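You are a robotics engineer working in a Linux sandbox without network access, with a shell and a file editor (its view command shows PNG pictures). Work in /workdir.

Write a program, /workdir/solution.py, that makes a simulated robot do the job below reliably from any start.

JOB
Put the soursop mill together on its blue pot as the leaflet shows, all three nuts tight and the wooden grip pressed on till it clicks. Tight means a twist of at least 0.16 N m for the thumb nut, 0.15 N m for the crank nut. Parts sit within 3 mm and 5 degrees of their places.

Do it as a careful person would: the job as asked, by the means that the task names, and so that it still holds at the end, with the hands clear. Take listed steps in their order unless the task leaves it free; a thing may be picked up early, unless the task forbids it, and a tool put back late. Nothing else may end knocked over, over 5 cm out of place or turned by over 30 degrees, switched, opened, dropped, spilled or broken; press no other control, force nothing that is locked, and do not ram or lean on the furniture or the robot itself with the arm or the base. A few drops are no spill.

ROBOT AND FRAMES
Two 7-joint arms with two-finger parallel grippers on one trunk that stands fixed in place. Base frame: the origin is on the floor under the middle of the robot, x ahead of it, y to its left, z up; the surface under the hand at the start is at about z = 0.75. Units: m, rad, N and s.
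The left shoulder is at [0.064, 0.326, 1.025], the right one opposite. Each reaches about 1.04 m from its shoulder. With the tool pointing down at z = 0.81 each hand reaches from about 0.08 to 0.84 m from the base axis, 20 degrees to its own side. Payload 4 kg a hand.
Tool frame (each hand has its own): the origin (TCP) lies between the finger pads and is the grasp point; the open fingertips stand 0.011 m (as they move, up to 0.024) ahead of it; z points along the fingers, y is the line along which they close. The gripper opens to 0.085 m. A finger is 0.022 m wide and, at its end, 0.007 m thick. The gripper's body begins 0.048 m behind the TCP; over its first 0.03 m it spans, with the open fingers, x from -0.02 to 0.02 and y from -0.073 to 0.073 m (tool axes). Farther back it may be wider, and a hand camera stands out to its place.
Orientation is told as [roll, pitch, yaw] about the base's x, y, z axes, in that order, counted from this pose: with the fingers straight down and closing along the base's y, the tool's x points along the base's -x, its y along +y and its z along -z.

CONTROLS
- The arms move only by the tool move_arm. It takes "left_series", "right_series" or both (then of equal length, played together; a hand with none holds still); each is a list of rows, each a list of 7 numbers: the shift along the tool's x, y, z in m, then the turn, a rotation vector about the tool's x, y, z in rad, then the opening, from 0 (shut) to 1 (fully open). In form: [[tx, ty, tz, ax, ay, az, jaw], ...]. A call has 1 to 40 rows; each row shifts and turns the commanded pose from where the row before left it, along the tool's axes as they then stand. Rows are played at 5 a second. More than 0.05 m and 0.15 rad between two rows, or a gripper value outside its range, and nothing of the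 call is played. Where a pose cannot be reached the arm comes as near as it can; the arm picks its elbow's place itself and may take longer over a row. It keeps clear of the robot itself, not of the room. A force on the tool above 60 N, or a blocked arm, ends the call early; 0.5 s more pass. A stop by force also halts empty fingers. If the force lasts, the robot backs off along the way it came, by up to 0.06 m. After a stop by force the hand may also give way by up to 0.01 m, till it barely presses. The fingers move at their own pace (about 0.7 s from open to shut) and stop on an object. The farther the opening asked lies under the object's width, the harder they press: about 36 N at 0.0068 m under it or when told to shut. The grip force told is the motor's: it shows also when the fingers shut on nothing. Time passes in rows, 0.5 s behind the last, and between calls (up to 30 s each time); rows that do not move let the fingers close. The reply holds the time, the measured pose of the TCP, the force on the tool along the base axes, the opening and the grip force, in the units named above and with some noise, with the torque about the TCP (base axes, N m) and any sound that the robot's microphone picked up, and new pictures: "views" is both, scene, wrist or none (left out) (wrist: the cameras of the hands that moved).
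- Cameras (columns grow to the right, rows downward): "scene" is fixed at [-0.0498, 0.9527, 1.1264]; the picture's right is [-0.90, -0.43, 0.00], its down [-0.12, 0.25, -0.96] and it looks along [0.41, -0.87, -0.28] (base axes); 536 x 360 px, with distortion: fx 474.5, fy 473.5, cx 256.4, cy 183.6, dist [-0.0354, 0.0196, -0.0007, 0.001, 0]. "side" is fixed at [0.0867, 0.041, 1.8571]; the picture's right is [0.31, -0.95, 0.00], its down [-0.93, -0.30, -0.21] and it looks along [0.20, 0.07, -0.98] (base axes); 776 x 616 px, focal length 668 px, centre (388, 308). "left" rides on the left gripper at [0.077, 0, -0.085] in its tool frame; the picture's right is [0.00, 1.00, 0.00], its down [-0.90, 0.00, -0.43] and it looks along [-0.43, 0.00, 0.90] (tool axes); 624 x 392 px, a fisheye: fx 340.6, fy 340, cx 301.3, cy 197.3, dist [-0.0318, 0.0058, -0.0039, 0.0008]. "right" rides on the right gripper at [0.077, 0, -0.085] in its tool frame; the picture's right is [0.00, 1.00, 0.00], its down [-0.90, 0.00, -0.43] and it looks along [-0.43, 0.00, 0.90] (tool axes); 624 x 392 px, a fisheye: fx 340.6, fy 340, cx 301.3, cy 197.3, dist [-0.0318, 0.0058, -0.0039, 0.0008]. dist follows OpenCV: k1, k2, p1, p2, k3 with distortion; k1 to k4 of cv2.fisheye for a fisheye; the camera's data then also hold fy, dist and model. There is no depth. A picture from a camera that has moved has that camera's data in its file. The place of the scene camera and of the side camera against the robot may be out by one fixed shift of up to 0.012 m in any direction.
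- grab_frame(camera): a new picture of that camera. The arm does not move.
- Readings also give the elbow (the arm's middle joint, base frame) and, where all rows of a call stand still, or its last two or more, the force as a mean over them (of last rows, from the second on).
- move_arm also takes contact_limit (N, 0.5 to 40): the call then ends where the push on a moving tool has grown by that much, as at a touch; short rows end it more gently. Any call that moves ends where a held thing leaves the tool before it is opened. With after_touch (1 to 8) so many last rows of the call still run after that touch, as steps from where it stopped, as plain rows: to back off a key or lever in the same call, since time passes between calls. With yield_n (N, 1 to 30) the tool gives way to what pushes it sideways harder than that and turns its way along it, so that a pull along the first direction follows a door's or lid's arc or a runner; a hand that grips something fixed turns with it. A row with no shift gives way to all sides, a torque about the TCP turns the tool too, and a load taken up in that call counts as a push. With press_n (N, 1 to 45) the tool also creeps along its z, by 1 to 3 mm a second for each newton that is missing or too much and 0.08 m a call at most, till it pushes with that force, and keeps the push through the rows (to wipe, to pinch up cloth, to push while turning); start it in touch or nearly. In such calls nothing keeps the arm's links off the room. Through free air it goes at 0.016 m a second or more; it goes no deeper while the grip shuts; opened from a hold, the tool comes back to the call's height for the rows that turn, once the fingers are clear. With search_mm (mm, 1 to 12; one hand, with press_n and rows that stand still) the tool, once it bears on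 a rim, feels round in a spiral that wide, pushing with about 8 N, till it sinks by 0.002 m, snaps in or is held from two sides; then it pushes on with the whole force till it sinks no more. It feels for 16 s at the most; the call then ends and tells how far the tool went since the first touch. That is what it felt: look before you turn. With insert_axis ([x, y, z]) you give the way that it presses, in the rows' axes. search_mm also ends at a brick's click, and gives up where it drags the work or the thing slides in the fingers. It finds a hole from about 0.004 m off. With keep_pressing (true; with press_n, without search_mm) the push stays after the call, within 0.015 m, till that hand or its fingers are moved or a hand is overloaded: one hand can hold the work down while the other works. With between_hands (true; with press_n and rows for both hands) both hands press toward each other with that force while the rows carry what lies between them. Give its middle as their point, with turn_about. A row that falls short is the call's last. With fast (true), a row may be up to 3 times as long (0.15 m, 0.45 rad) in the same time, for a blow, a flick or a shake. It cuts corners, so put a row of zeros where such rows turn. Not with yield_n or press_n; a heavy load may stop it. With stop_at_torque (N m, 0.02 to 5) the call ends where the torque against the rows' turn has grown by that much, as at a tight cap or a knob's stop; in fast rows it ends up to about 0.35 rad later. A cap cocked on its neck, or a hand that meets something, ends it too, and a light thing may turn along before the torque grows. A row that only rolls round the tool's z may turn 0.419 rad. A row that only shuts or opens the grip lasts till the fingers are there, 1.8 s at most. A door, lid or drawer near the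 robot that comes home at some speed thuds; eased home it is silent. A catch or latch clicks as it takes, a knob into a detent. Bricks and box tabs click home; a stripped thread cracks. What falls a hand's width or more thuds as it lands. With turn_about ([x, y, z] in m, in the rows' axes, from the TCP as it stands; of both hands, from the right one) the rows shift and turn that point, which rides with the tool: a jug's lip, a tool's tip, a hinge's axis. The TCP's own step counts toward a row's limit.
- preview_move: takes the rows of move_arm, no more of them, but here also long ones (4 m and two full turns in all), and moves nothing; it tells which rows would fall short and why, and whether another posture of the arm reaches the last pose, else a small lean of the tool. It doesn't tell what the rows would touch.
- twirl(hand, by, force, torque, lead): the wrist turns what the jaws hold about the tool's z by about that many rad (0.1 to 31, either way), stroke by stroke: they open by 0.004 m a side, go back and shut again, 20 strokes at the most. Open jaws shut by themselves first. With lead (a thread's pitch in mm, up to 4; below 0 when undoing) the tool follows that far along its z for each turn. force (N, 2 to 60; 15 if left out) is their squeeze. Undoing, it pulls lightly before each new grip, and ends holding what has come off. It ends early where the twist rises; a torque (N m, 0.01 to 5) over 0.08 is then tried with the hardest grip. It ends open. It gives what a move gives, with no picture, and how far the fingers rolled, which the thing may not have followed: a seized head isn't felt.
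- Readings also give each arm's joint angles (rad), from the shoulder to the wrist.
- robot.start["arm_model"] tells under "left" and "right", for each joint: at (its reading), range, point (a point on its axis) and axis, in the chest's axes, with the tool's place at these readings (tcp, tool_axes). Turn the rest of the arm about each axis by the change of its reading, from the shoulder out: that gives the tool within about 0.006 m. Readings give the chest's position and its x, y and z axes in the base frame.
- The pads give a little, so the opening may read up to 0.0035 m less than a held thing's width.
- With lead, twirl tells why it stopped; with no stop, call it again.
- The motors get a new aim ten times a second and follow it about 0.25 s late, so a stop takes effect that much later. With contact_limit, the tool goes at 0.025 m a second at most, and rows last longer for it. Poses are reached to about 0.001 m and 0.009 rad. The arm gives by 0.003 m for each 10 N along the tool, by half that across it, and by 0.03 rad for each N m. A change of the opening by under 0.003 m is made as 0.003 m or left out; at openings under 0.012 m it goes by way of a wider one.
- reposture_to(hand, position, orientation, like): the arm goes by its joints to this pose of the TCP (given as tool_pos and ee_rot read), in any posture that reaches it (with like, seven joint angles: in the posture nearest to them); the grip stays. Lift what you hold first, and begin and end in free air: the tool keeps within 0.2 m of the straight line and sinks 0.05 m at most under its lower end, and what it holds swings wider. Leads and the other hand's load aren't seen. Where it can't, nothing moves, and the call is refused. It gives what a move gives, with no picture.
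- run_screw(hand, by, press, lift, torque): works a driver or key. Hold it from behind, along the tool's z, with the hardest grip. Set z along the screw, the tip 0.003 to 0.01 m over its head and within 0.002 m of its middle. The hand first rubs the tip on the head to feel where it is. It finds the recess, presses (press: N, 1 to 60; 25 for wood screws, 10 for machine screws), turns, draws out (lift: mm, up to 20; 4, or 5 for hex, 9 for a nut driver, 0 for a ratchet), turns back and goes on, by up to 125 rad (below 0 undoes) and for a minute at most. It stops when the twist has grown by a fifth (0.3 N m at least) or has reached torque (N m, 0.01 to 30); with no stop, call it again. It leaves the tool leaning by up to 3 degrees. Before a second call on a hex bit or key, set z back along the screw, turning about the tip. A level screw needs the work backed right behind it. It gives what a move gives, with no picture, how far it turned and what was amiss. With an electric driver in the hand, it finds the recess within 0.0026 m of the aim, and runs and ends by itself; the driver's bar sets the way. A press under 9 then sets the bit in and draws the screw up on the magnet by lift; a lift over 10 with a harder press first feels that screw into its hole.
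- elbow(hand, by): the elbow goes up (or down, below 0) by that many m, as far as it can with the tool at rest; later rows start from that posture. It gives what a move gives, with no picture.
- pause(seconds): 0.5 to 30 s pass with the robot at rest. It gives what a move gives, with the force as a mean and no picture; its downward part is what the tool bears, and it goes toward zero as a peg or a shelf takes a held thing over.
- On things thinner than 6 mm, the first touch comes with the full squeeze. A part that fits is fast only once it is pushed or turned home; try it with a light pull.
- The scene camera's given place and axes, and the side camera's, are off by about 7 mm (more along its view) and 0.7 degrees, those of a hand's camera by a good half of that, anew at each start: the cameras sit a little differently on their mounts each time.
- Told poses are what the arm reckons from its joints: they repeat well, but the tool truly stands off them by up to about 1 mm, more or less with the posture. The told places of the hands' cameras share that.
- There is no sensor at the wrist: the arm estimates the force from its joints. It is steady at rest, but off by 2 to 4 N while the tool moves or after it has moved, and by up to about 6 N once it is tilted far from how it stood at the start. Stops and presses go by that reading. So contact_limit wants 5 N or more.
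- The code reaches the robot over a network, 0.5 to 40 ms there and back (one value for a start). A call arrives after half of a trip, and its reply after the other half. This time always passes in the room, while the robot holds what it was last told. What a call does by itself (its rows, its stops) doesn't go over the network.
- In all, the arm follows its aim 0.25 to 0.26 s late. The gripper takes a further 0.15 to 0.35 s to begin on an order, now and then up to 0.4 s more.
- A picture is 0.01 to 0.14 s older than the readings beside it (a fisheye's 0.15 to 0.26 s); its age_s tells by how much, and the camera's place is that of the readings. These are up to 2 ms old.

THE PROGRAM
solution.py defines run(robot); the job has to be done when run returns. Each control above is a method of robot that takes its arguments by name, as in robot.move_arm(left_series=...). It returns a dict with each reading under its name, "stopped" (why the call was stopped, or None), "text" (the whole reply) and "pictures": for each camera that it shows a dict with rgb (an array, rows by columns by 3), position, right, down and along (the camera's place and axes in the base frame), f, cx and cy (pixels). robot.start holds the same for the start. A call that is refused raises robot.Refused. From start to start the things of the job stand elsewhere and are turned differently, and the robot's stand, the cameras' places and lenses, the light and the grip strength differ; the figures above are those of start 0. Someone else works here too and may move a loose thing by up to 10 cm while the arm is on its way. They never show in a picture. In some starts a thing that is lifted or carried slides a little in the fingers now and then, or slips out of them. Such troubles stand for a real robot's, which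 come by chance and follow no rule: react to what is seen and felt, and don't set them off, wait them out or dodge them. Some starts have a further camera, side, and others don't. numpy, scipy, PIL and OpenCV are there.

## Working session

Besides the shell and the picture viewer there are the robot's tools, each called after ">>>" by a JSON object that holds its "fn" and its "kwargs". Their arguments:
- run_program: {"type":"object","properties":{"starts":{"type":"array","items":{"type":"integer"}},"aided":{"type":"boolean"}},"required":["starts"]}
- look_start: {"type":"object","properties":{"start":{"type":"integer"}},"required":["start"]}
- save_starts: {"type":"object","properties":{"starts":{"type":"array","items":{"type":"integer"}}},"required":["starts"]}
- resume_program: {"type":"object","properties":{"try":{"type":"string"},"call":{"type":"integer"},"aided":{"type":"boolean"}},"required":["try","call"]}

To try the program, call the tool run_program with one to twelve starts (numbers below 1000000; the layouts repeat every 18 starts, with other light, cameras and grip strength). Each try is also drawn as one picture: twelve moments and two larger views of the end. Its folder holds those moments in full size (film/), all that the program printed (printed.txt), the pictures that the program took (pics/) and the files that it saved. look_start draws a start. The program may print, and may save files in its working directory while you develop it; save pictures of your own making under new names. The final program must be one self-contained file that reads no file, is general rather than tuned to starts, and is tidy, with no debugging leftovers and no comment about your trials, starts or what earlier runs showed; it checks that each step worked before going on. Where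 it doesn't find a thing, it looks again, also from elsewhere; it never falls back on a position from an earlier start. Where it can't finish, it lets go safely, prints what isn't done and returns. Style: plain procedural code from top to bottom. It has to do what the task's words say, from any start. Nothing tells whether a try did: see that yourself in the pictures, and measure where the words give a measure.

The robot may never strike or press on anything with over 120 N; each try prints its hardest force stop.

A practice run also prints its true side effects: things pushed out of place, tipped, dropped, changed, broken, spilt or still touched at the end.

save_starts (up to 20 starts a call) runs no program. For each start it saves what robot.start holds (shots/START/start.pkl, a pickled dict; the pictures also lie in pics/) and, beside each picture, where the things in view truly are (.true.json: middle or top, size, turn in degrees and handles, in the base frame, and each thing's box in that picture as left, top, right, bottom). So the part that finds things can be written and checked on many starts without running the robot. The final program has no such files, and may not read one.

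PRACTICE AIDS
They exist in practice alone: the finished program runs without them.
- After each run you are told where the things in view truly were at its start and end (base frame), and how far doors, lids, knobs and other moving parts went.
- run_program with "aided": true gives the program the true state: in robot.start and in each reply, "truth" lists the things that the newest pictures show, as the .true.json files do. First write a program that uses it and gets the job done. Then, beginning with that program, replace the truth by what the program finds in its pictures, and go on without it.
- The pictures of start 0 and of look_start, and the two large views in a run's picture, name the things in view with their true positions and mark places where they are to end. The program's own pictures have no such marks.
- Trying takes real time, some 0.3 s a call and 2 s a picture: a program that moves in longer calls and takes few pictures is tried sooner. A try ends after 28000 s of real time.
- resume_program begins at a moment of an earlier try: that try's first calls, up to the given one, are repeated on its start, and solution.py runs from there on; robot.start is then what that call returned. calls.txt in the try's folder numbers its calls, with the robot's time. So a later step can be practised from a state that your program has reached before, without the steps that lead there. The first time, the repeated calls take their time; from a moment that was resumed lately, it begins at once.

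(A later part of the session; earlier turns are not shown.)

```bash
cd /workdir && cat src/j_steps.py
```

```text
# ---------------------------------------------------------------- the steps of the leaflet

SNUG, TIGHT = 0.1, 0.28
FASTENED = ("first thumb nut", "second thumb nut", "crank nut", "grip")
THREAD = 0.0055  # how far over its seat a nut comes to rest on the start of its thread


def handy_direction():
    """The way for the crank to point in which the left hand holds it best."""
    return azimuth(S.places["pot"][:3, 3] - shoulder("left")) + np.radians(110)


def seat_of(name):
    """The pose at which the part is to sit, going by what is known of the mill."""
    _, parent, offset = SEATS[name]
    yaw = handy_direction() if name in ("hopper", "rotor") else azimuth(S.places[parent][:3, 0])
    return pose(apply(S.places[parent], np.array(offset) * MM), UP * (yaw - 0.09 * (name == "hopper")))


def hand_for(name):
    """The hand on whose side the part is laid out, unless its seat is too far for that one."""
    hand, seat = SEATS[name][0], seat_of(name)[:3, 3]
    own, others = (np.hypot(*(seat - shoulder(h))[:2]) for h in (hand, other(hand)))
    return other(hand) if "thumb nut" in name and own > max(others, 0.66) else hand


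def ways_to_sit(name, seat):
    """(cost, pose)s: the seat, turned in each way that comes to the same. The crank is to point at the left hand."""
    count = 2 if name in ("hopper", "rotor", "bar", "crank") else 24
    ways = [spun(seat, angle) for angle in np.arange(count) * 2 * np.pi / count]
    return [(0.0, T) for T in ways if name != "crank" or T[:3, 0] @ heading(handy_direction()) > 0]


def rise_for(name, seat):
    """How high over its seat the part is clear of the mill."""
    points = obstacles(name)
    beneath = np.linalg.norm(points[:, :2] - seat[:2, 3], axis=1) < max(PARTS[name].radius + 0.02, 0.085 * (seat[2, 3] < 0.86))
    return points[beneath, 2].max() - seat[2, 3] + 0.02


def screens(*left_out):
    return [(PARTS[name], S.places[name]) for name in S.mounted if name not in left_out]


def move_mill(change):
    for name in ["pot"] + S.mounted:
        S.places[name] = change @ S.places[name]


def follow_mill(views):
    """Measure where the mill stands now; returns whether the views show it near its known place."""
    base, sight = ("hopper", "hopper") if S.mounted else ("pot", "rim")
    T = fit(sight, S.places[base], views, [0.005, 0.005, 0.0002, 0.001, 0.001, 0.01], (12, 10, 8, 6, 5, 4, 3, 2, 1.5, 1),
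            screens(base))
    if match(sight, T, views, screens(base)) < 0.22:
        return False
    move_mill(T @ inv(S.places[base]))
    if S.mounted:
        base, sight = ("bar", "bar") if "bar" in S.mounted else ("hopper", "ears")
        T = fit(sight, best_spin(sight, S.places[base], views, screens(base)), views, [0.0002] * 5 + [0.03], screens=screens(base))
        change = turned(np.eye(4), UP * turn_of(T @ inv(S.places[base]))[2], S.places["hopper"][:3, 3])
        move_mill(change)
    return True


def find_mill(hand):
    """Look for the mill from high above, after it has been moved."""
    base = "hopper" if S.mounted else "pot"
    old = S.places[base]
    views = look_at(hand, old[:3, 3], [(yaw, 0.3) for yaw in (2.2, np.pi, 4.1)], 0.36)
    if not views:
        raise Trouble("the mill cannot be seen")
    starts = [T for x in (-0.08, 0, 0.08) for y in (-0.08, 0, 0.08)
              for T in best_shifted(PARTS[base], [shifted(spun(old, a), [x, y, 0]) for a in np.radians(range(-40, 41, 8))],
                                    views, 0.006, 0.042, [0], 1)]
    T = max((fit(base, T, views, [0.01, 0.01, 1e-4, 1e-4, 1e-4, 0.1], (6, 4, 3, 2, 1.5, 1)) for T in starts),
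            key=lambda T: match(base, T, views))
    if match(base, T, views) < 0.2:
        raise Trouble("the mill was not found")
    move_mill(T @ inv(old))


def view_seat(hand, name):
    """Views from three sides of where the part is to sit."""
    for again in range(3):
        point = seat_of(name)[:3, 3]
        views = circle(hand, np.r_[point[:2], max(point[2], 0.845)], 0.2 if point[2] < 0.87 else 0.16)
        if len(views) > 1 and follow_mill(views) and np.linalg.norm(seat_of(name)[:3, 3] - point) < 0.015:
            return views
        find_mill(hand)
    raise Trouble(f"the seat of the {name} was not made out")


def measure_seat(name, views):
    """Fit the very thing that the part is to go onto; returns the seat."""
    if name == "rotor":
        S.places["sieve"] = fit("sieve", S.places["sieve"], views, [0.002, 0.002, 0.0003, 0.002, 0.002, 0.001],
                                screens=screens("sieve"))
    if name == "crank":
        S.places["rotor"] = fit("rotor", best_spin("rotor", S.places["rotor"], views, screens("rotor"), 88), views,
                                [0.001, 0.001, 0.0003, 0.01, 0.01, 0.05], screens=screens("rotor"))
    if name in ("spring", "bush", "bar", "crank"):
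        S.places["rotor"] = fit("shaft", S.places["rotor"], views, [0.001, 0.001, 0.0003, 0.02, 0.02, 0.01],
                                (6, 4, 3, 2, 1.5, 1, 1), screens("rotor"), about=UP * 0.015)
    if name == "bar":
        S.places["hopper"] = fit("ears", S.places["hopper"], views, [0.001, 0.001, 0.0003, 0.001, 0.001, 0.02], screens=screens())
    if name in ("crank nut", "grip"):
        S.places["crank"] = fit("crank", best_spin("crank", S.places["crank"], views, screens("crank"), 40), views,
                                [0.001, 0.001, 0.001, 0.02, 0.05, 0.05], (6, 4, 3, 2, 1.5, 1, 1), screens("crank"), about=(0, 0, 0))
    if "thumb nut" in name:
        return fit("stud", seat_of(name), views, [0.0015, 0.0015, 0.0002, 0.001, 0.001, 0.001], (8, 6, 4, 3, 2, 1.5, 1, 1))
    return seat_of(name)


def seen_on_seat(name, seat, views):
    """(match, pose) of the part on its seat or, if it has to be driven home, a little over that."""
    slack, hiding = [0.002, 0.002, 0.002, 0.04, 0.08 if name == "crank" else 0.04, 0.03], screens(name)
    starts = [shifted(seat, UP * up) for up in ((0, 0.005, 0.01) if name in FASTENED else (0,))]
    if name in ("hopper", "rotor", "crank", "crank nut"):
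        starts = [best_spin(name, T, views, hiding, {"crank": 180, "crank nut": 30}.get(name, 90)) for T in starts]
    found = [fit(name, T, views, slack, (8, 6, 4, 3, 2, 1.5, 1, 1), hiding, about=(0, 0, 0)) for T in starts]
    return max(((match(name, T, views, hiding), T) for T in found), key=lambda x: x[0])


def thread_on(hand, start, goal, allowed_short, lever=None):
    """Lower the held part from start to the goal. Where it catches, lift it a little and try beside that spot."""
    glide(hand, carrying(hand, start), 0.02)
    short = lower(hand, goal, 0.002 if gap(start, goal) > 0.04 else 0.0012)
    for count in range(1, 16):
        if short < allowed_short:
            return
        aside = heading(2.4 * count) * (0.5 + 0.12 * count) * MM
        twist = UP * (count % 3 - 1) * (count > 3) * 0.0008 / lever if lever else UP * 0
        share = min((short + 0.004) / (start[2, 3] - goal[2, 3]), 1.0)
        over, under = (turned(shifted(T, aside), twist, T[:3, 3])
                       for T in (shifted(goal, share * (start[:3, 3] - goal[:3, 3])), goal))
        move(hand, shifted(S.aim[hand], UP * 0.004))
        glide(hand, carrying(hand, over))
        short = lower(hand, under)
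    if short >= allowed_short:
        raise Trouble(f"the {S.held[hand].name} does not go down onto its seat")


def bring(hand, name, seat):
    """Fetch the part and lower it as far as it goes by its own weight."""
    S.mounted = [part for part in S.mounted if part != name]
    rise, ways = rise_for(name, seat), ways_to_sit(name, seat)
    fetch(hand, name, ways, rise)
    load = S.held[hand]
    goal = best_goal(hand, name, load.pose, load.width, ways, rise - 0.002)
    if goal is None:
        raise Trouble(f"the {name} cannot be brought over its seat")
    go(hand, carrying(hand, shifted(goal, UP * rise)))
    view = look(hand)
    if not inspect(hand, view):
        raise Trouble(f"the {name} has slid in the fingers")
    base, sight = ("hopper", "hopper") if S.mounted else ("pot", "rim")
    if match(sight, S.places[base], [without(view, [(name, view.tool @ load.pose)])], screens(base), 2.5) < 0.2:
        raise Trouble("the mill has been moved")
    start = shifted(goal, UP * {"hopper": 0.03, "sieve": 0.02, "rotor": 0.017, "grip": 0.022}.get(name, 0.014))
    if name in ("spring", "bush", "bar", "crank"):
        start = pose(apply(S.places["rotor"], UP * 0.105), goal[:3, :3])
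    if name == "bar":
        midway = pose(apply(S.places["rotor"], UP * 0.077), goal[:3, :3])
        thread_on(hand, start, midway, 0.001)
        start = shifted(goal, UP * 0.0195)
    allowed_short = {"hopper": 0.004, "spring": 0.008, "bush": 0.008, "grip": 0.0175}.get(name, 0.003 + THREAD * ("nut" in name))
    thread_on(hand, start, goal, allowed_short, {"bar": STUD, "crank": 0.01}.get(name))
    S.places[name] = tool(hand) @ load.pose if name in FASTENED else goal
    S.mounted.append(name)


def straddle(hand, tips, width, yaws=np.pi + np.radians([0, 45, -45, 90, -90])):
    """Set the open fingers upright round a thing of this width, with their tips down to a point."""
    prepare(hand, width + 0.014)
    for yaw in yaws:
        goal = down_at(tips + UP * reach_of_tips(width), yaw)
        high = posture(hand, shifted(goal, UP * 0.04))
        if high and follow(hand, high[1], goal) is not None:
            go(hand, shifted(goal, UP * 0.04))
            if move(hand, goal, 0.004, contact_limit=8) and gap(tool(hand), goal) > 0.002:
                raise Trouble(f"the {hand} fingers met something on the mill")
            return
    raise Trouble(f"the {hand} hand cannot reach over the mill")


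def turn_crank(angle, width, height):
    """Lead the crank round by its pin or its grip, which has this width at this height."""
    crank = S.places["crank"]
    park("right")
    straddle("left", apply(crank, [PIN, 0, height]), width, azimuth(crank[:3, 0]) + np.array([np.pi, 0]))
    set_opening("left", 0)
    start = S.aim["left"]
    play("left", [turned(start, UP * a, crank[:3, 3]) for a in np.linspace(0, angle, 4 + int(abs(angle) / 0.06))[1:]])
    for name in {"rotor", "crank", "crank nut", "grip"} & set(S.mounted):
        S.places[name] = turned(S.places[name], UP * angle, crank[:3, 3])
    let_go("left")


def hold_crank(hand):
    """Set the fingers loosely round the crank's free end, so that the rotor cannot turn."""
    prepare(hand, 0.045)
    crank, points, options = levelled(S.places["crank"]), obstacles("crank"), []
    for lean in np.radians([65, 55]):
        for spin in np.radians([0, 10, -10, 20, -20]):
            T = (crank @ pose([0.05, 0, 0.005], UP * (np.pi + spin)) @ DOWN @ pose(turn=(0, -lean, 0))
                 @ pose(-UP * reach_of_tips(0.024)))
            before = clearance(T, 0.045, points) > 0.002 and posture(hand, backed(T, 0.07))
            if before and way_is_clear(hand, [backed(T, 0.07)]) and follow(hand, before[1], T) is not None:
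                options.append((before[0] + 4 * abs(spin) - 3 * lean, T))
    if not options:
        raise Trouble("the crank cannot be held")
    T = min(options, key=lambda option: option[0])[1]
    go(hand, backed(T, 0.07))
    glide(hand, backed(T, 0.025))
    if move(hand, T, 0.004, contact_limit=8) and gap(tool(hand), T) > 0.003:
        raise Trouble("the fingers met something at the crank")
    set_opening(hand, 0.024)


def screw_down(hand, name, seat):
    """Run the nut between the fingers down its thread and tighten it."""
    height = tool(hand)[2, 3]
    lowest, snug = height - (S.places[name][2, 3] - seat[2, 3]) - 0.0005, False
    for _ in range(9):
        stroke = dict(by=1.0, force=40, torque=TIGHT) if snug else dict(by=15, torque=SNUG)
        reply = note(S.robot.twirl(hand=hand, lead=1.0, **stroke))
        lose_aim(hand)
        S.opening[hand], stopped = width_of(hand), reply["stopped"] or ""
        if "nothing" in stopped:
            S.mounted.remove(name)
            del S.places[name]
            raise Trouble(f"the {name} fell off its thread")
        height = max(height - reply["fingers rolled"] / (2 * np.pi) * MM, lowest)
        glide(hand, down_at([*tool(hand)[:2, 3], height], azimuth(-tool(hand)[:3, 0])))
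        if snug and "torque asked for" in stopped:
            return S.fast.append(name)
        snug = snug or bool(stopped)
    raise Trouble(f"the {name} does not come tight")


def tighten(hand, name, seat):
    """Tighten a nut that is held on its thread, or stands on it."""
    load, width = S.held[hand], GRASPS[name][0].width
    if load and (np.linalg.norm(load.pose[:2, 3]) > 0.0015 or tilt(load.pose) < np.pi - 0.04):
        let_go(hand)
    if not S.held[hand]:
        straddle(hand, apply(S.places[name], UP * 0.005), width)
    S.held[hand] = None
    if name == "crank nut":
        hold_crank(other(hand))
    screw_down(hand, name, seat)
    if name == "crank nut":
        let_go(other(hand), 0.016)
    let_go(hand)


def press_grip(hand, seat):
    """Press the grip onto its pin, harder and harder until it clicks: in the fingers if it is held, else with their tips."""
    if S.held[hand]:
        goal, limits = carrying(hand, shifted(seat, -UP * 0.012)), (15, 25)
    else:
        park(hand)
        hand, limits = other(hand), (20, 30, 40)
        straddle(hand, apply(S.places["grip"], UP * 0.048), 0)
        set_opening(hand, 0)
        goal = shifted(S.aim[hand], -UP * (S.places["grip"][2, 3] - seat[2, 3] + 0.04))
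    S.held[hand] = None
    for limit in limits:
        if not S.clicked:
            move(hand, goal, 0.002, contact_limit=limit)
    if S.clicked or limit == 40:
        S.fast.append("grip")
    let_go(hand)


def advance(name):
    """Look at the part's seat and do what is still lacking there; returns whether nothing was."""
    hand = hand_for(name)
    views = view_seat(hand, name)
    seat = measure_seat(name, views)
    score, T = seen_on_seat(name, seat, views)
    S.before = S.before or SimpleNamespace(score=score, views=views)
    aside, above = np.linalg.norm(T[:2, 3] - seat[:2, 3]), T[2, 3] - seat[2, 3]
    there = score > max(0.25, S.before.score + 0.1) and aside < 0.003 and tilt(T) < np.radians(12 if name == "crank" else 7)
    if there:
        S.mounted += [name] * (name not in S.mounted)
        level = name in ("hopper", "sieve", "bar")
        S.places[name] = pose([*T[:2, 3], seat[2, 3]], UP * azimuth(T[:3, 0])) if level else T
        if -0.004 < above < 0.0025 and (name in S.fast or name not in FASTENED):
            return True
    S.clicked = False
    askew = wrap(handy_direction() - azimuth(S.places["crank"][:3, 0])) if name == "crank nut" else 0
    if abs(askew) > np.radians(20):
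        turn_crank(np.clip(askew, -1.2, 1.2), 0.008, 0.018)
        return False
    if not (there and name in FASTENED):
        bring(hand, name, seat)
    if "nut" in name:
        tighten(hand, name, seat)
    elif name == "grip":
        press_grip(hand, seat)
    else:
        let_go(hand)
    return False


def line_up():
    """Look whether the crank lies along the bar, as in the leaflet, and turn it if not; returns whether it did."""
    S.places["grip"] = measure_seat("grip", view_seat("left", "grip"))
    askew = wrap(azimuth(S.places["bar"][:3, 0]) - azimuth(S.places["crank"][:3, 0]), np.pi)
    if abs(askew) < np.radians(3):
        return True
    turn_crank(askew, GRASPS["grip"][0].width, 0.025)
    return False


def withdraw():
    """Bring both hands into free air, and set down what they still hold."""
    for hand in HANDS[::-1]:
        rest()
        lose_aim(hand)
        load = S.held[hand]
        if load:
            move(hand, shifted(S.aim[hand], UP * np.clip(0.94 - (tool(hand) @ load.pose)[2, 3], 0, 0.12)), 0.01)
            set_down(hand, free_places(load.name, [hand], levelled(tool(hand) @ load.pose)))
        elif not way_is_clear(hand, [tool(hand)]):
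            set_opening(hand, width_of(hand) + 0.01)
            move(hand, backed(S.aim[hand], 0.06), 0.01)


def lay_down(hand):
    """Lower what the hand still holds onto whatever is beneath it, and let go."""
    move(hand, shifted(S.aim[hand], UP * (TABLE - tool(hand)[2, 3])), 0.004, contact_limit=6)
    let_go(hand)


def attempt(step, *arguments):
    """Do a step, after leaving behind what went wrong in the last; None if it goes wrong itself."""
    try:
        if S.troubled:
            withdraw()
        S.troubled = False
        return step(*arguments)
    except Trouble as trouble:
        print(f"Trouble: {trouble}.")
        S.troubled = True


def run(robot):
    begin(robot)
    lacking = list(SEATS)
    if any(attempt(look_round) for _ in range(2)):
        for name in ("grip", "spring"):
            any(attempt(stand_up, name) for _ in range(4))
        while lacking and any(attempt(advance, lacking[0]) for _ in range(8)):
            lacking, S.before = lacking[1:], None
    if not lacking and not any(attempt(line_up) for _ in range(4)):
        lacking.append("crank along the bar")
    for hand in HANDS:
        attempt(park, hand)
        if S.held[hand]:
            S.troubled = False
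            attempt(lay_down, hand)
    print(f"Not done: {', '.join(lacking)}." if lacking else "The mill is together.")
```

```bash
cd /workdir && cat tmp/x8.py tmp/x10.py; cat tmp/ed.py; cat mk.sh; cat tmp/dev.py
```

```text
import itertools
START=int(os.getcwd().split('start')[-1]) if 'start' in os.getcwd() else 0
VARIANT={58:1,59:1,60:1,61:1,62:2,63:2,64:3,65:3,66:4,67:4}.get(START,1)
def state(tag,h):
    look(h); t={x['name']:x for x in D.truth}
    g=lambda n:t.get(n,{'yaw':np.nan,'tilt':np.nan,'centre':[0,0,0]})
    r,a,n,hp=g('red paddle rotor'),g('crank arm'),g('crank nut'),g('mill hopper')
    D.off=wrap(a['yaw']-r['yaw'],90)
    x=(n['yaw']-r['yaw'])%360
    if tag=='start': D.x0=x; D.rolled=0
    turned_=D.x0-x; turned_+=360*np.round((np.degrees(D.rolled)-turned_)/360)
    log('STATE',tag,f"| N{turned_-2160:+.0f} off {D.off:.0f} hop {hp['yaw']:.0f} rotor {r['yaw']:.0f}/t{r['tilt']} crank {a['yaw']:.0f}/t{a['tilt']}/z{a['centre'][2]*1000:.0f} nut z{n['centre'][2]*1000:.0f} F",reading(other(h),'wrist_force').round(1))
def tw(hand,**k):
    reply=note(S.robot.twirl(hand=hand,lead=1.0,**k)); lose_aim(hand); S.opening[hand]=width_of(hand); D.rolled+=reply['fingers rolled']
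    glide(hand,down_at([*tool(hand)[:2,3],D.height-min(D.rolled/(2*np.pi),6.2)*MM],azimuth(-tool(hand)[:3,0])))
    state(f"by{k['by']} tq{k['torque']} rolled {np.degrees(reply['fingers rolled']):.0f} {'STOP' if reply['stopped'] else ''}",hand); return reply['stopped']
def run_down(hand):
    D.height=tool(hand)[2,3]; state('start',hand)
    for by in (3,15,15): tw(hand,by=by,torque=0.1)
def probe(hand,tqs):
    for tq in tqs: tw(hand,by=6 if tq<=0.1 else 3,torque=tq,**({'force':40} if tq>0.1 else {}))
def paddle_pose(rotor,r,phi,lean,width,flip):
    a=np.radians(phi); z=0.0036+0.0218*((phi%180)+np.degrees(0.011/r))/108.7
    P=rotor@pose([r*np.cos(a),r*np.sin(a),z],UP*a)@pose(turn=(0,np.radians(lean),0))@pose(turn=UP*flip*np.pi/2)@DOWN
    return P@pose([0,np.sign(P[:3,1]@(rotor[:3,:3]@heading(a)))*(width/2+0.0035),-reach_of_tips(width)])
def hold_paddle(hand):
    rotor=levelled(S.places['rotor']); prepare(hand,OPEN)
    sweep=np.vstack([apply(down_at(rotor[:3,3]+UP*(0.0967+reach_of_tips(0.0286)),y),hand_points(0.044,4).reshape(-1,3)) for y in np.radians(range(0,360,10))])
    pts=np.r_[obstacles('rotor'),apply(rotor,PARTS['shaft'].cloud)]; res=[]
    for r,phi,lean,flip in itertools.product((0.034,0.038),(40,50,60,70,220,230,240,250),(25,28,31),(1,-1)):
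        T=paddle_pose(rotor,r,phi,lean,OPEN,flip)
        c=min(min(clearance(backed(T,b),OPEN,pts) for b in (0,0.02,0.04)),distance_to_hand(T,OPEN,sweep))
        p=c>0.002 and posture(hand,backed(T,0.08))
        if p and follow(hand,p[1],T) is not None: res.append((c-0.003*p[0],(r,phi,lean,flip),T))
    c,what,T=max(res,key=lambda x:x[0]); log('STATE paddle',round(c*1000,1),what)
    go(hand,backed(T,0.08)); glide(hand,shifted(backed(T,0.004),UP*0.003),0.015)
    move(hand,shifted(T,-UP*0.007),0.001,contact_limit=6); rest()
    log('STATE touch',((tool(hand)[:3,3]-T[:3,3])*1000).round(1),reading(hand,'wrist_force'))
def leave_paddle(hand):
    move(hand,shifted(S.aim[hand],UP*0.004)); glide(hand,backed(S.aim[hand],0.08),0.015)
def regrip():
    set_opening('left',0.03); rest(1); set_opening('left',0); rest(); state('regripped','right')
def pitch(deg):
    c=levelled(S.places['crank']); move('left',turned(S.aim['left'],c[:3,1]*np.radians(deg),c[:3,3]),0.002); rest()
_tighten=tighten
def tighten(hand,name,seat):
    if name!='crank nut':
        if VARIANT==4 and 'first' in name: D.before=D.truth
        return _tighten(hand,name,seat)
    w=GRASPS[name][0].width; nut=apply(S.places[name],UP*0.005)
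    load=S.held[hand]
    if VARIANT==1 or (load and (np.linalg.norm(load.pose[:2, 3]) > 0.0015 or tilt(load.pose) < np.pi - 0.04)): let_go(hand)
    if VARIANT==1:
        park('right'); hold_paddle('right'); straddle('left',nut,w); checkpoint('held')
        run_down('left'); checkpoint('near'); probe('left',(0.06,0.1,0.15,0.2,0.28,0.28)); checkpoint('tight')
        let_go('left'); park('left'); leave_paddle('right'); state('freed','right')
    else:
        if not S.held[hand]: straddle(hand,nut,w)
        S.held[hand]=None; hold_crank('left'); set_opening('left',0)
        pitch((6.5 if VARIANT==2 else 0.5)-np.degrees(tilt(S.places['crank'])))
        run_down('right'); checkpoint('near'); probe('right',(0.1,0.2,0.28))
        set_opening('left',0.03); pitch(-5 if VARIANT==2 else 0); regrip(); probe('right',(0.15,0.28)); checkpoint('tight')
        let_go('right'); glide('right',shifted(S.aim['right'],UP*0.05)); hold_paddle('right'); state('paddle held','right')
        for i in range(4):
            if not abs(D.off)>1: break
            move('left',turned(S.aim['left'],-UP*np.radians(D.off),S.places['crank'][:3,3]),0.001); rest(); state('centred','right')
        let_go('left',0.016); state('left off','right'); straddle('left',nut-UP*0.006,w); D.height=tool('left')[2,3]+0.006
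        probe('left',(0.1,0.2,0.28))
        let_go('left'); park('left'); leave_paddle('right'); state('freed','right')
    S.fast.append(name)
class Done(Exception): pass
if VARIANT==4:
    _adv=advance
    def advance(name):
        if name in ('spring','bush'): return True
        if name=='crank': raise Done()
        return _adv(name)
    def stand_up(name): return True
_run2=run
def run(robot):
    try: _run2(robot)
    except Done: pass
def truth():
    look('left'); t={x['name']:x for x in D.truth}
    g=lambda n:t.get(n,{'yaw':np.nan,'tilt':np.nan,'centre':[0,0,0]})
    r,a,n,hp=g('red paddle rotor'),g('crank arm'),g('crank nut'),g('mill hopper')
    x=r['yaw']-n['yaw']
    if D.x is None: D.x=x+149
    return f"N{(x-D.x+120)%360-120:+.0f} off {wrap(a['yaw']-r['yaw'],90):.0f} hop {hp['yaw']:.0f} {np.array(hp['centre'][:2])*1000} rotor {r['yaw']:.0f}/t{r['tilt']} crank {a['yaw']:.0f}/t{a['tilt']}/z{a['centre'][2]*1000:.0f} R {(tool('right')[:3,3]*1000).round(1)} F {reading('right','wrist_force')} w{width_of('right')*1000:.1f}"
def tw(**k):
    r=note(S.robot.twirl(hand='left',lead=1.0,**k)); lose_aim('left'); S.opening['left']=width_of('left')
    z=S.places['crank'][2,3]+0.012+0.006+reach_of_tips(0.0286)
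    glide('left',down_at([*tool('left')[:2,3],z],azimuth(-tool('left')[:3,0]))); log('STATE',k,f"rolled {np.degrees(r['fingers rolled']):.0f}",'STOP' if r['stopped'] else '',truth()); return r['stopped']
def run(robot):
    D.limit=900
    restore(Proxy(robot),'034_start60/cp_near.pkl')
    D.x=None; log('STATE start',truth())
    F0=reading('right','wrist_force')[2]
    for i in range(7):
        move('right',shifted(S.aim['right'],-UP*0.0015),0.001); rest(); log('STATE press',i,truth())
        if reading('right','wrist_force')[2]-F0>22: break
    tw(by=7.5,torque=0.1)
    tw(by=3,torque=0.1)
    for i in range(3):
        if tw(by=2.0,torque=0.28,force=40): break
    tw(by=1.0,torque=0.28,force=40)
    tw(by=1.0,torque=0.35,force=40)
def sub(f,a,b,n=1):
    f='/workdir/src/'+[x for x in __import__('os').listdir('/workdir/src') if x[0]==f][0] if len(f)==1 else f
    s=open(f).read(); assert s.count(a)>=1,(f,a); open(f,'w').write(s.replace(a,b) if n==0 else s.replace(a,b,n))
def cut(f,a,b,new):
    f='/workdir/src/'+[x for x in __import__('os').listdir('/workdir/src') if x[0]==f][0] if len(f)==1 else f
    s=open(f).read(); i=s.index(a); j=s.index(b,i) if b else len(s); open(f,'w').write(s[:i]+new+s[j:])
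cd /workdir && cat tmp/dev.py "$@" > tmp/extra.py && python3 build.py tmp/extra.py && python3 -c "import solution"

# ---- development harness
import pickle,os,sys,time,json,traceback,builtins
np.set_printoptions(precision=2,suppress=True,linewidth=200)
D=SimpleNamespace(calls=0,fits=[],log=None,t0=time.time(),quiet=0,truth={},last={},lastlook=0,limit=5400)
def log(*a):
    if D.log is None: D.log=open('log.txt','a')
    builtins.print(f'[{D.calls} {float(S.now.get("clock",0)) if hasattr(S,"now") else 0:.0f}s]',*a,file=D.log,flush=True)
def print(*a): builtins.print(*a); log('PRINT',*a)
NAMES={'enamel catch pot':'pot','mill hopper':'hopper','sieve disc':'sieve','red paddle rotor':'rotor','coil spring':'spring','brass bush':'bush','bridge bar':'bar','crank arm':'crank','crank nut':'crank nut','wooden crank grip':'grip','thumb nut':'thumb nut'}
class Proxy:
    def __init__(s,r): s.r=r; s.Refused=r.Refused; s.start=r.start
    def __getattr__(s,k):
        def f(**kw):
            if time.time()-D.t0>D.limit: raise SystemError('dev wall-clock guard')
            try: rep=getattr(s.r,k)(**kw)
            except s.Refused as e: log('REFUSED',k,e); raise
            D.calls+=1; D.last=rep
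            if rep.get('truth'): D.truth=rep['truth']
            t=rep.get('text','')
            extra=[l for l in t.split('\n') if l.strip() and not l.startswith(('clock','left_','right_','chest','picture','truth','left joints','right joints','stopped in row'))]
            hand=kw.get('hand') or ('left' if 'left_series' in kw else 'right')
            with open('trace.txt','a') as h:
                if hand+'_tool_pos' in rep: h.write(f'{D.calls} {rep["clock"]} {k} {hand} {len(kw.get(hand+"_series",[]))} {np.array(rep[hand+"_tool_pos"])*1000} {np.degrees(rep[hand+"_ee_rot"])} F{np.array(rep[hand+"_wrist_force"])} T{np.array(rep[hand+"_torque"])} w{rep[hand+"_grip_width"]*1000:.1f} {kw.get("contact_limit","")} {(rep.get("stopped") or "")[:40]}\n')
            if k!='grab_frame' and (rep.get('stopped') or extra): log(k,{a:(round(b,2) if isinstance(b,float) else b) for a,b in kw.items() if 'series' not in a and a not in('views','like','position','orientation')},'|',(rep.get('stopped') or '')[:110],'|',' / '.join(extra)[:400])
            return rep
        return f
def show(T): return f'{(T[:3,3]*1000).round(1)} tilt {np.degrees(tilt(T)):.1f}@{np.degrees(azimuth(T[:3,2])):.0f} yaw {np.degrees(azimuth(T[:3,0])):.1f}'
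def vs_truth(name,T):
    c=apply(T,PARTS[name].middle); L=[t for t in D.truth if NAMES.get(t['name'])==name.replace('first ','').replace('second ','')]
    if not L: return ''
    t=min(L,key=lambda t:np.linalg.norm(c-t['centre'])); return f'TRUE-ME {((t["centre"]-c)*1000).round(1)} tilt {t["tilt"]} yaw {t["yaw"]}'
_look=look
def look(hand):
    v=_look(hand); v.id=(os.getcwd(),D.calls,hand); v.width=float(reading(hand,'grip_width')); D.lastlook=D.calls
    with open('views.pkl','ab') as f: pickle.dump(dict(id=v.id,width=v.width,reading=tool(hand),aim=S.aim[hand],held=S.held[hand],mount=S.mount[hand],places=dict(S.places),mounted=list(S.mounted),truth=D.last.get('truth'),**{k:getattr(v,k) for k in('tool','focal','centre','dist')},rgb=v.rgb.astype(np.uint8)),f)
    return v
def keep(name,T,views):
    with open('fits.pkl','ab') as f: pickle.dump((D.calls,name,T,[(v.id,v.pose) for v in views]),f)
_fit=fit
def fit(name,start,views,slack,*a,**k):
    T=_fit(name,start,views,slack,*a,**k)
    if not D.quiet:
        sc=k.get('screens',a[1] if len(a)>1 else ())
        log('  fit',name,[v.id[1] for v in views],show(T),'d',((T[:3,3]-start[:3,3])*1000).round(1),'m',np.array([match(name,T,[v],sc) for v in views]),vs_truth(name,T) if T[2,3]>0.5 else '')
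        keep(name,T,views)
    return T
def wrap_fn(name,before=None,after=None,quiet=0):
    f=globals()[name]
    def g(*a,**k):
        if before: before(*a,**k)
        D.quiet+=quiet
        try: r=f(*a,**k)
        finally: D.quiet-=quiet
        if after: after(r,*a,**k)
        return r
    globals()[name]=g
def _rec(r,name,views,point,reach):
    if not D.quiet: log('  recognise',name,[v.id[1] for v in views],f'{r[0]:.2f}',show(r[1]),vs_truth(name,r[1])); keep(name,r[1],views)
wrap_fn('recognise',after=_rec,quiet=1)
wrap_fn('find_fittings',quiet=1)
wrap_fn('find_mill',before=lambda *a:log('FIND MILL'),quiet=1)
wrap_fn('take_stock',after=lambda r,v,*a:log('stock',[x.id[1] for x in v],{n:(middle_of(n)*1000).round().astype(int).tolist()+[round(np.degrees(tilt(S.places[n])))] if n in S.places else None for n in SEATS if n not in S.mounted}),quiet=1)
wrap_fn('take',before=lambda h,n,g,o:log('take',h,n,f'lean {np.degrees(np.pi-tilt(g.pose)):.0f} tooltilt {np.degrees(np.pi-tilt(S.places[n]@g.pose)):.0f} cost {g.cost:.1f} room {(o-g.width)*1000:.0f}'),after=lambda r,h,n,g,o:log('  taken',f'pinch {S.held[h].width*1000:.1f} now {width_of(h)*1000:.1f} off plan',(S.held[h].pose[:3,3]-inv(g.pose)[:3,3])*1000))
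wrap_fn('lower',after=lambda r,h,g,*a,**k:log('  lower',S.held[h].name,f'short {r*1000:.1f}',((tool(h)@S.held[h].pose)[:2,3]*1000).round(1),'F',reading(h,'wrist_force')))
wrap_fn('set_down',before=lambda h,p:log('set_down',h,S.held[h].name))
def _sos(r,n,seat,v):
    log('onseat',n,f'score {r[0]:.2f} off',((r[1][:3,3]-seat[:3,3])*1000).round(1),f'tilt {np.degrees(tilt(r[1])):.1f} yaw {np.degrees(azimuth(r[1][:3,0])):.1f} seat',show(seat),vs_truth(n,r[1])); keep(n,r[1],v)
wrap_fn('seen_on_seat',after=_sos,quiet=1)
def _sih(r,n,start,v,*a):
    log('  inhand',n,v.id[1],f'score {r[1]:.2f} px {r[2]:.1f} d',((r[0][:3,3]-start[:3,3])*1000).round(1),np.degrees(turn_of(r[0]@inv(start))).round(1)); keep(n,v.tool@r[0],[v])
wrap_fn('seen_in_hand',after=_sih,quiet=1)
wrap_fn('hold_crank',before=lambda h:log('FENCE'))
wrap_fn('turn_crank',before=lambda a,*r:log(f'TURN{np.degrees(a):.1f}'))
wrap_fn('straddle',before=lambda *a:log('STRADDLE'))
wrap_fn('press_grip',after=lambda r,h,s:log('PRESSED',S.clicked))
wrap_fn('detour',after=lambda r,h,g:log('DETOUR',r))
def checkpoint(tag):
    import resource
    st={k:v for k,v in vars(S).items() if k!='robot'}
    if S.before: st['before']=SimpleNamespace(score=S.before.score,views=[SimpleNamespace(**{k:x for k,x in vars(v).items() if k not in('smooth','edges')}) for v in S.before.views])
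    st['now']={k:v for k,v in S.now.items() if k!='pictures'}
    pickle.dump((D.calls,st),open(f'cp_{tag}.pkl','wb')); log('CHECKPOINT',tag,f'real {time.time()-D.t0:.0f} cpu {time.process_time():.0f} rss {resource.getrusage(0).ru_maxrss//1024}')
wrap_fn('line_up',before=lambda:checkpoint(f'{D.calls}_line_up'))
wrap_fn('advance',before=lambda n:checkpoint(f'{D.calls}_{n.replace(" ","_")}'))
_run=run
def run(robot):
    try: _run(Proxy(robot))
    except Exception: log(traceback.format_exc()); raise
    finally: checkpoint('end')
def restore(robot,path):
    D.calls,st=pickle.load(open('/workdir/runs/'+path,'rb')); vars(S).update(st); S.robot=robot; S.samples={h:0 for h in HANDS}; D.t0=time.time()
    S.now.update({k:v for k,v in robot.start.items() if k.startswith(('left_','right_','clock'))})
    for v in (S.before.views if S.before else ()): v.smooth=cv2.GaussianBlur(v.rgb.astype(np.float32),(0,0),0.6); v.edges=edge_directions(v.smooth)
```

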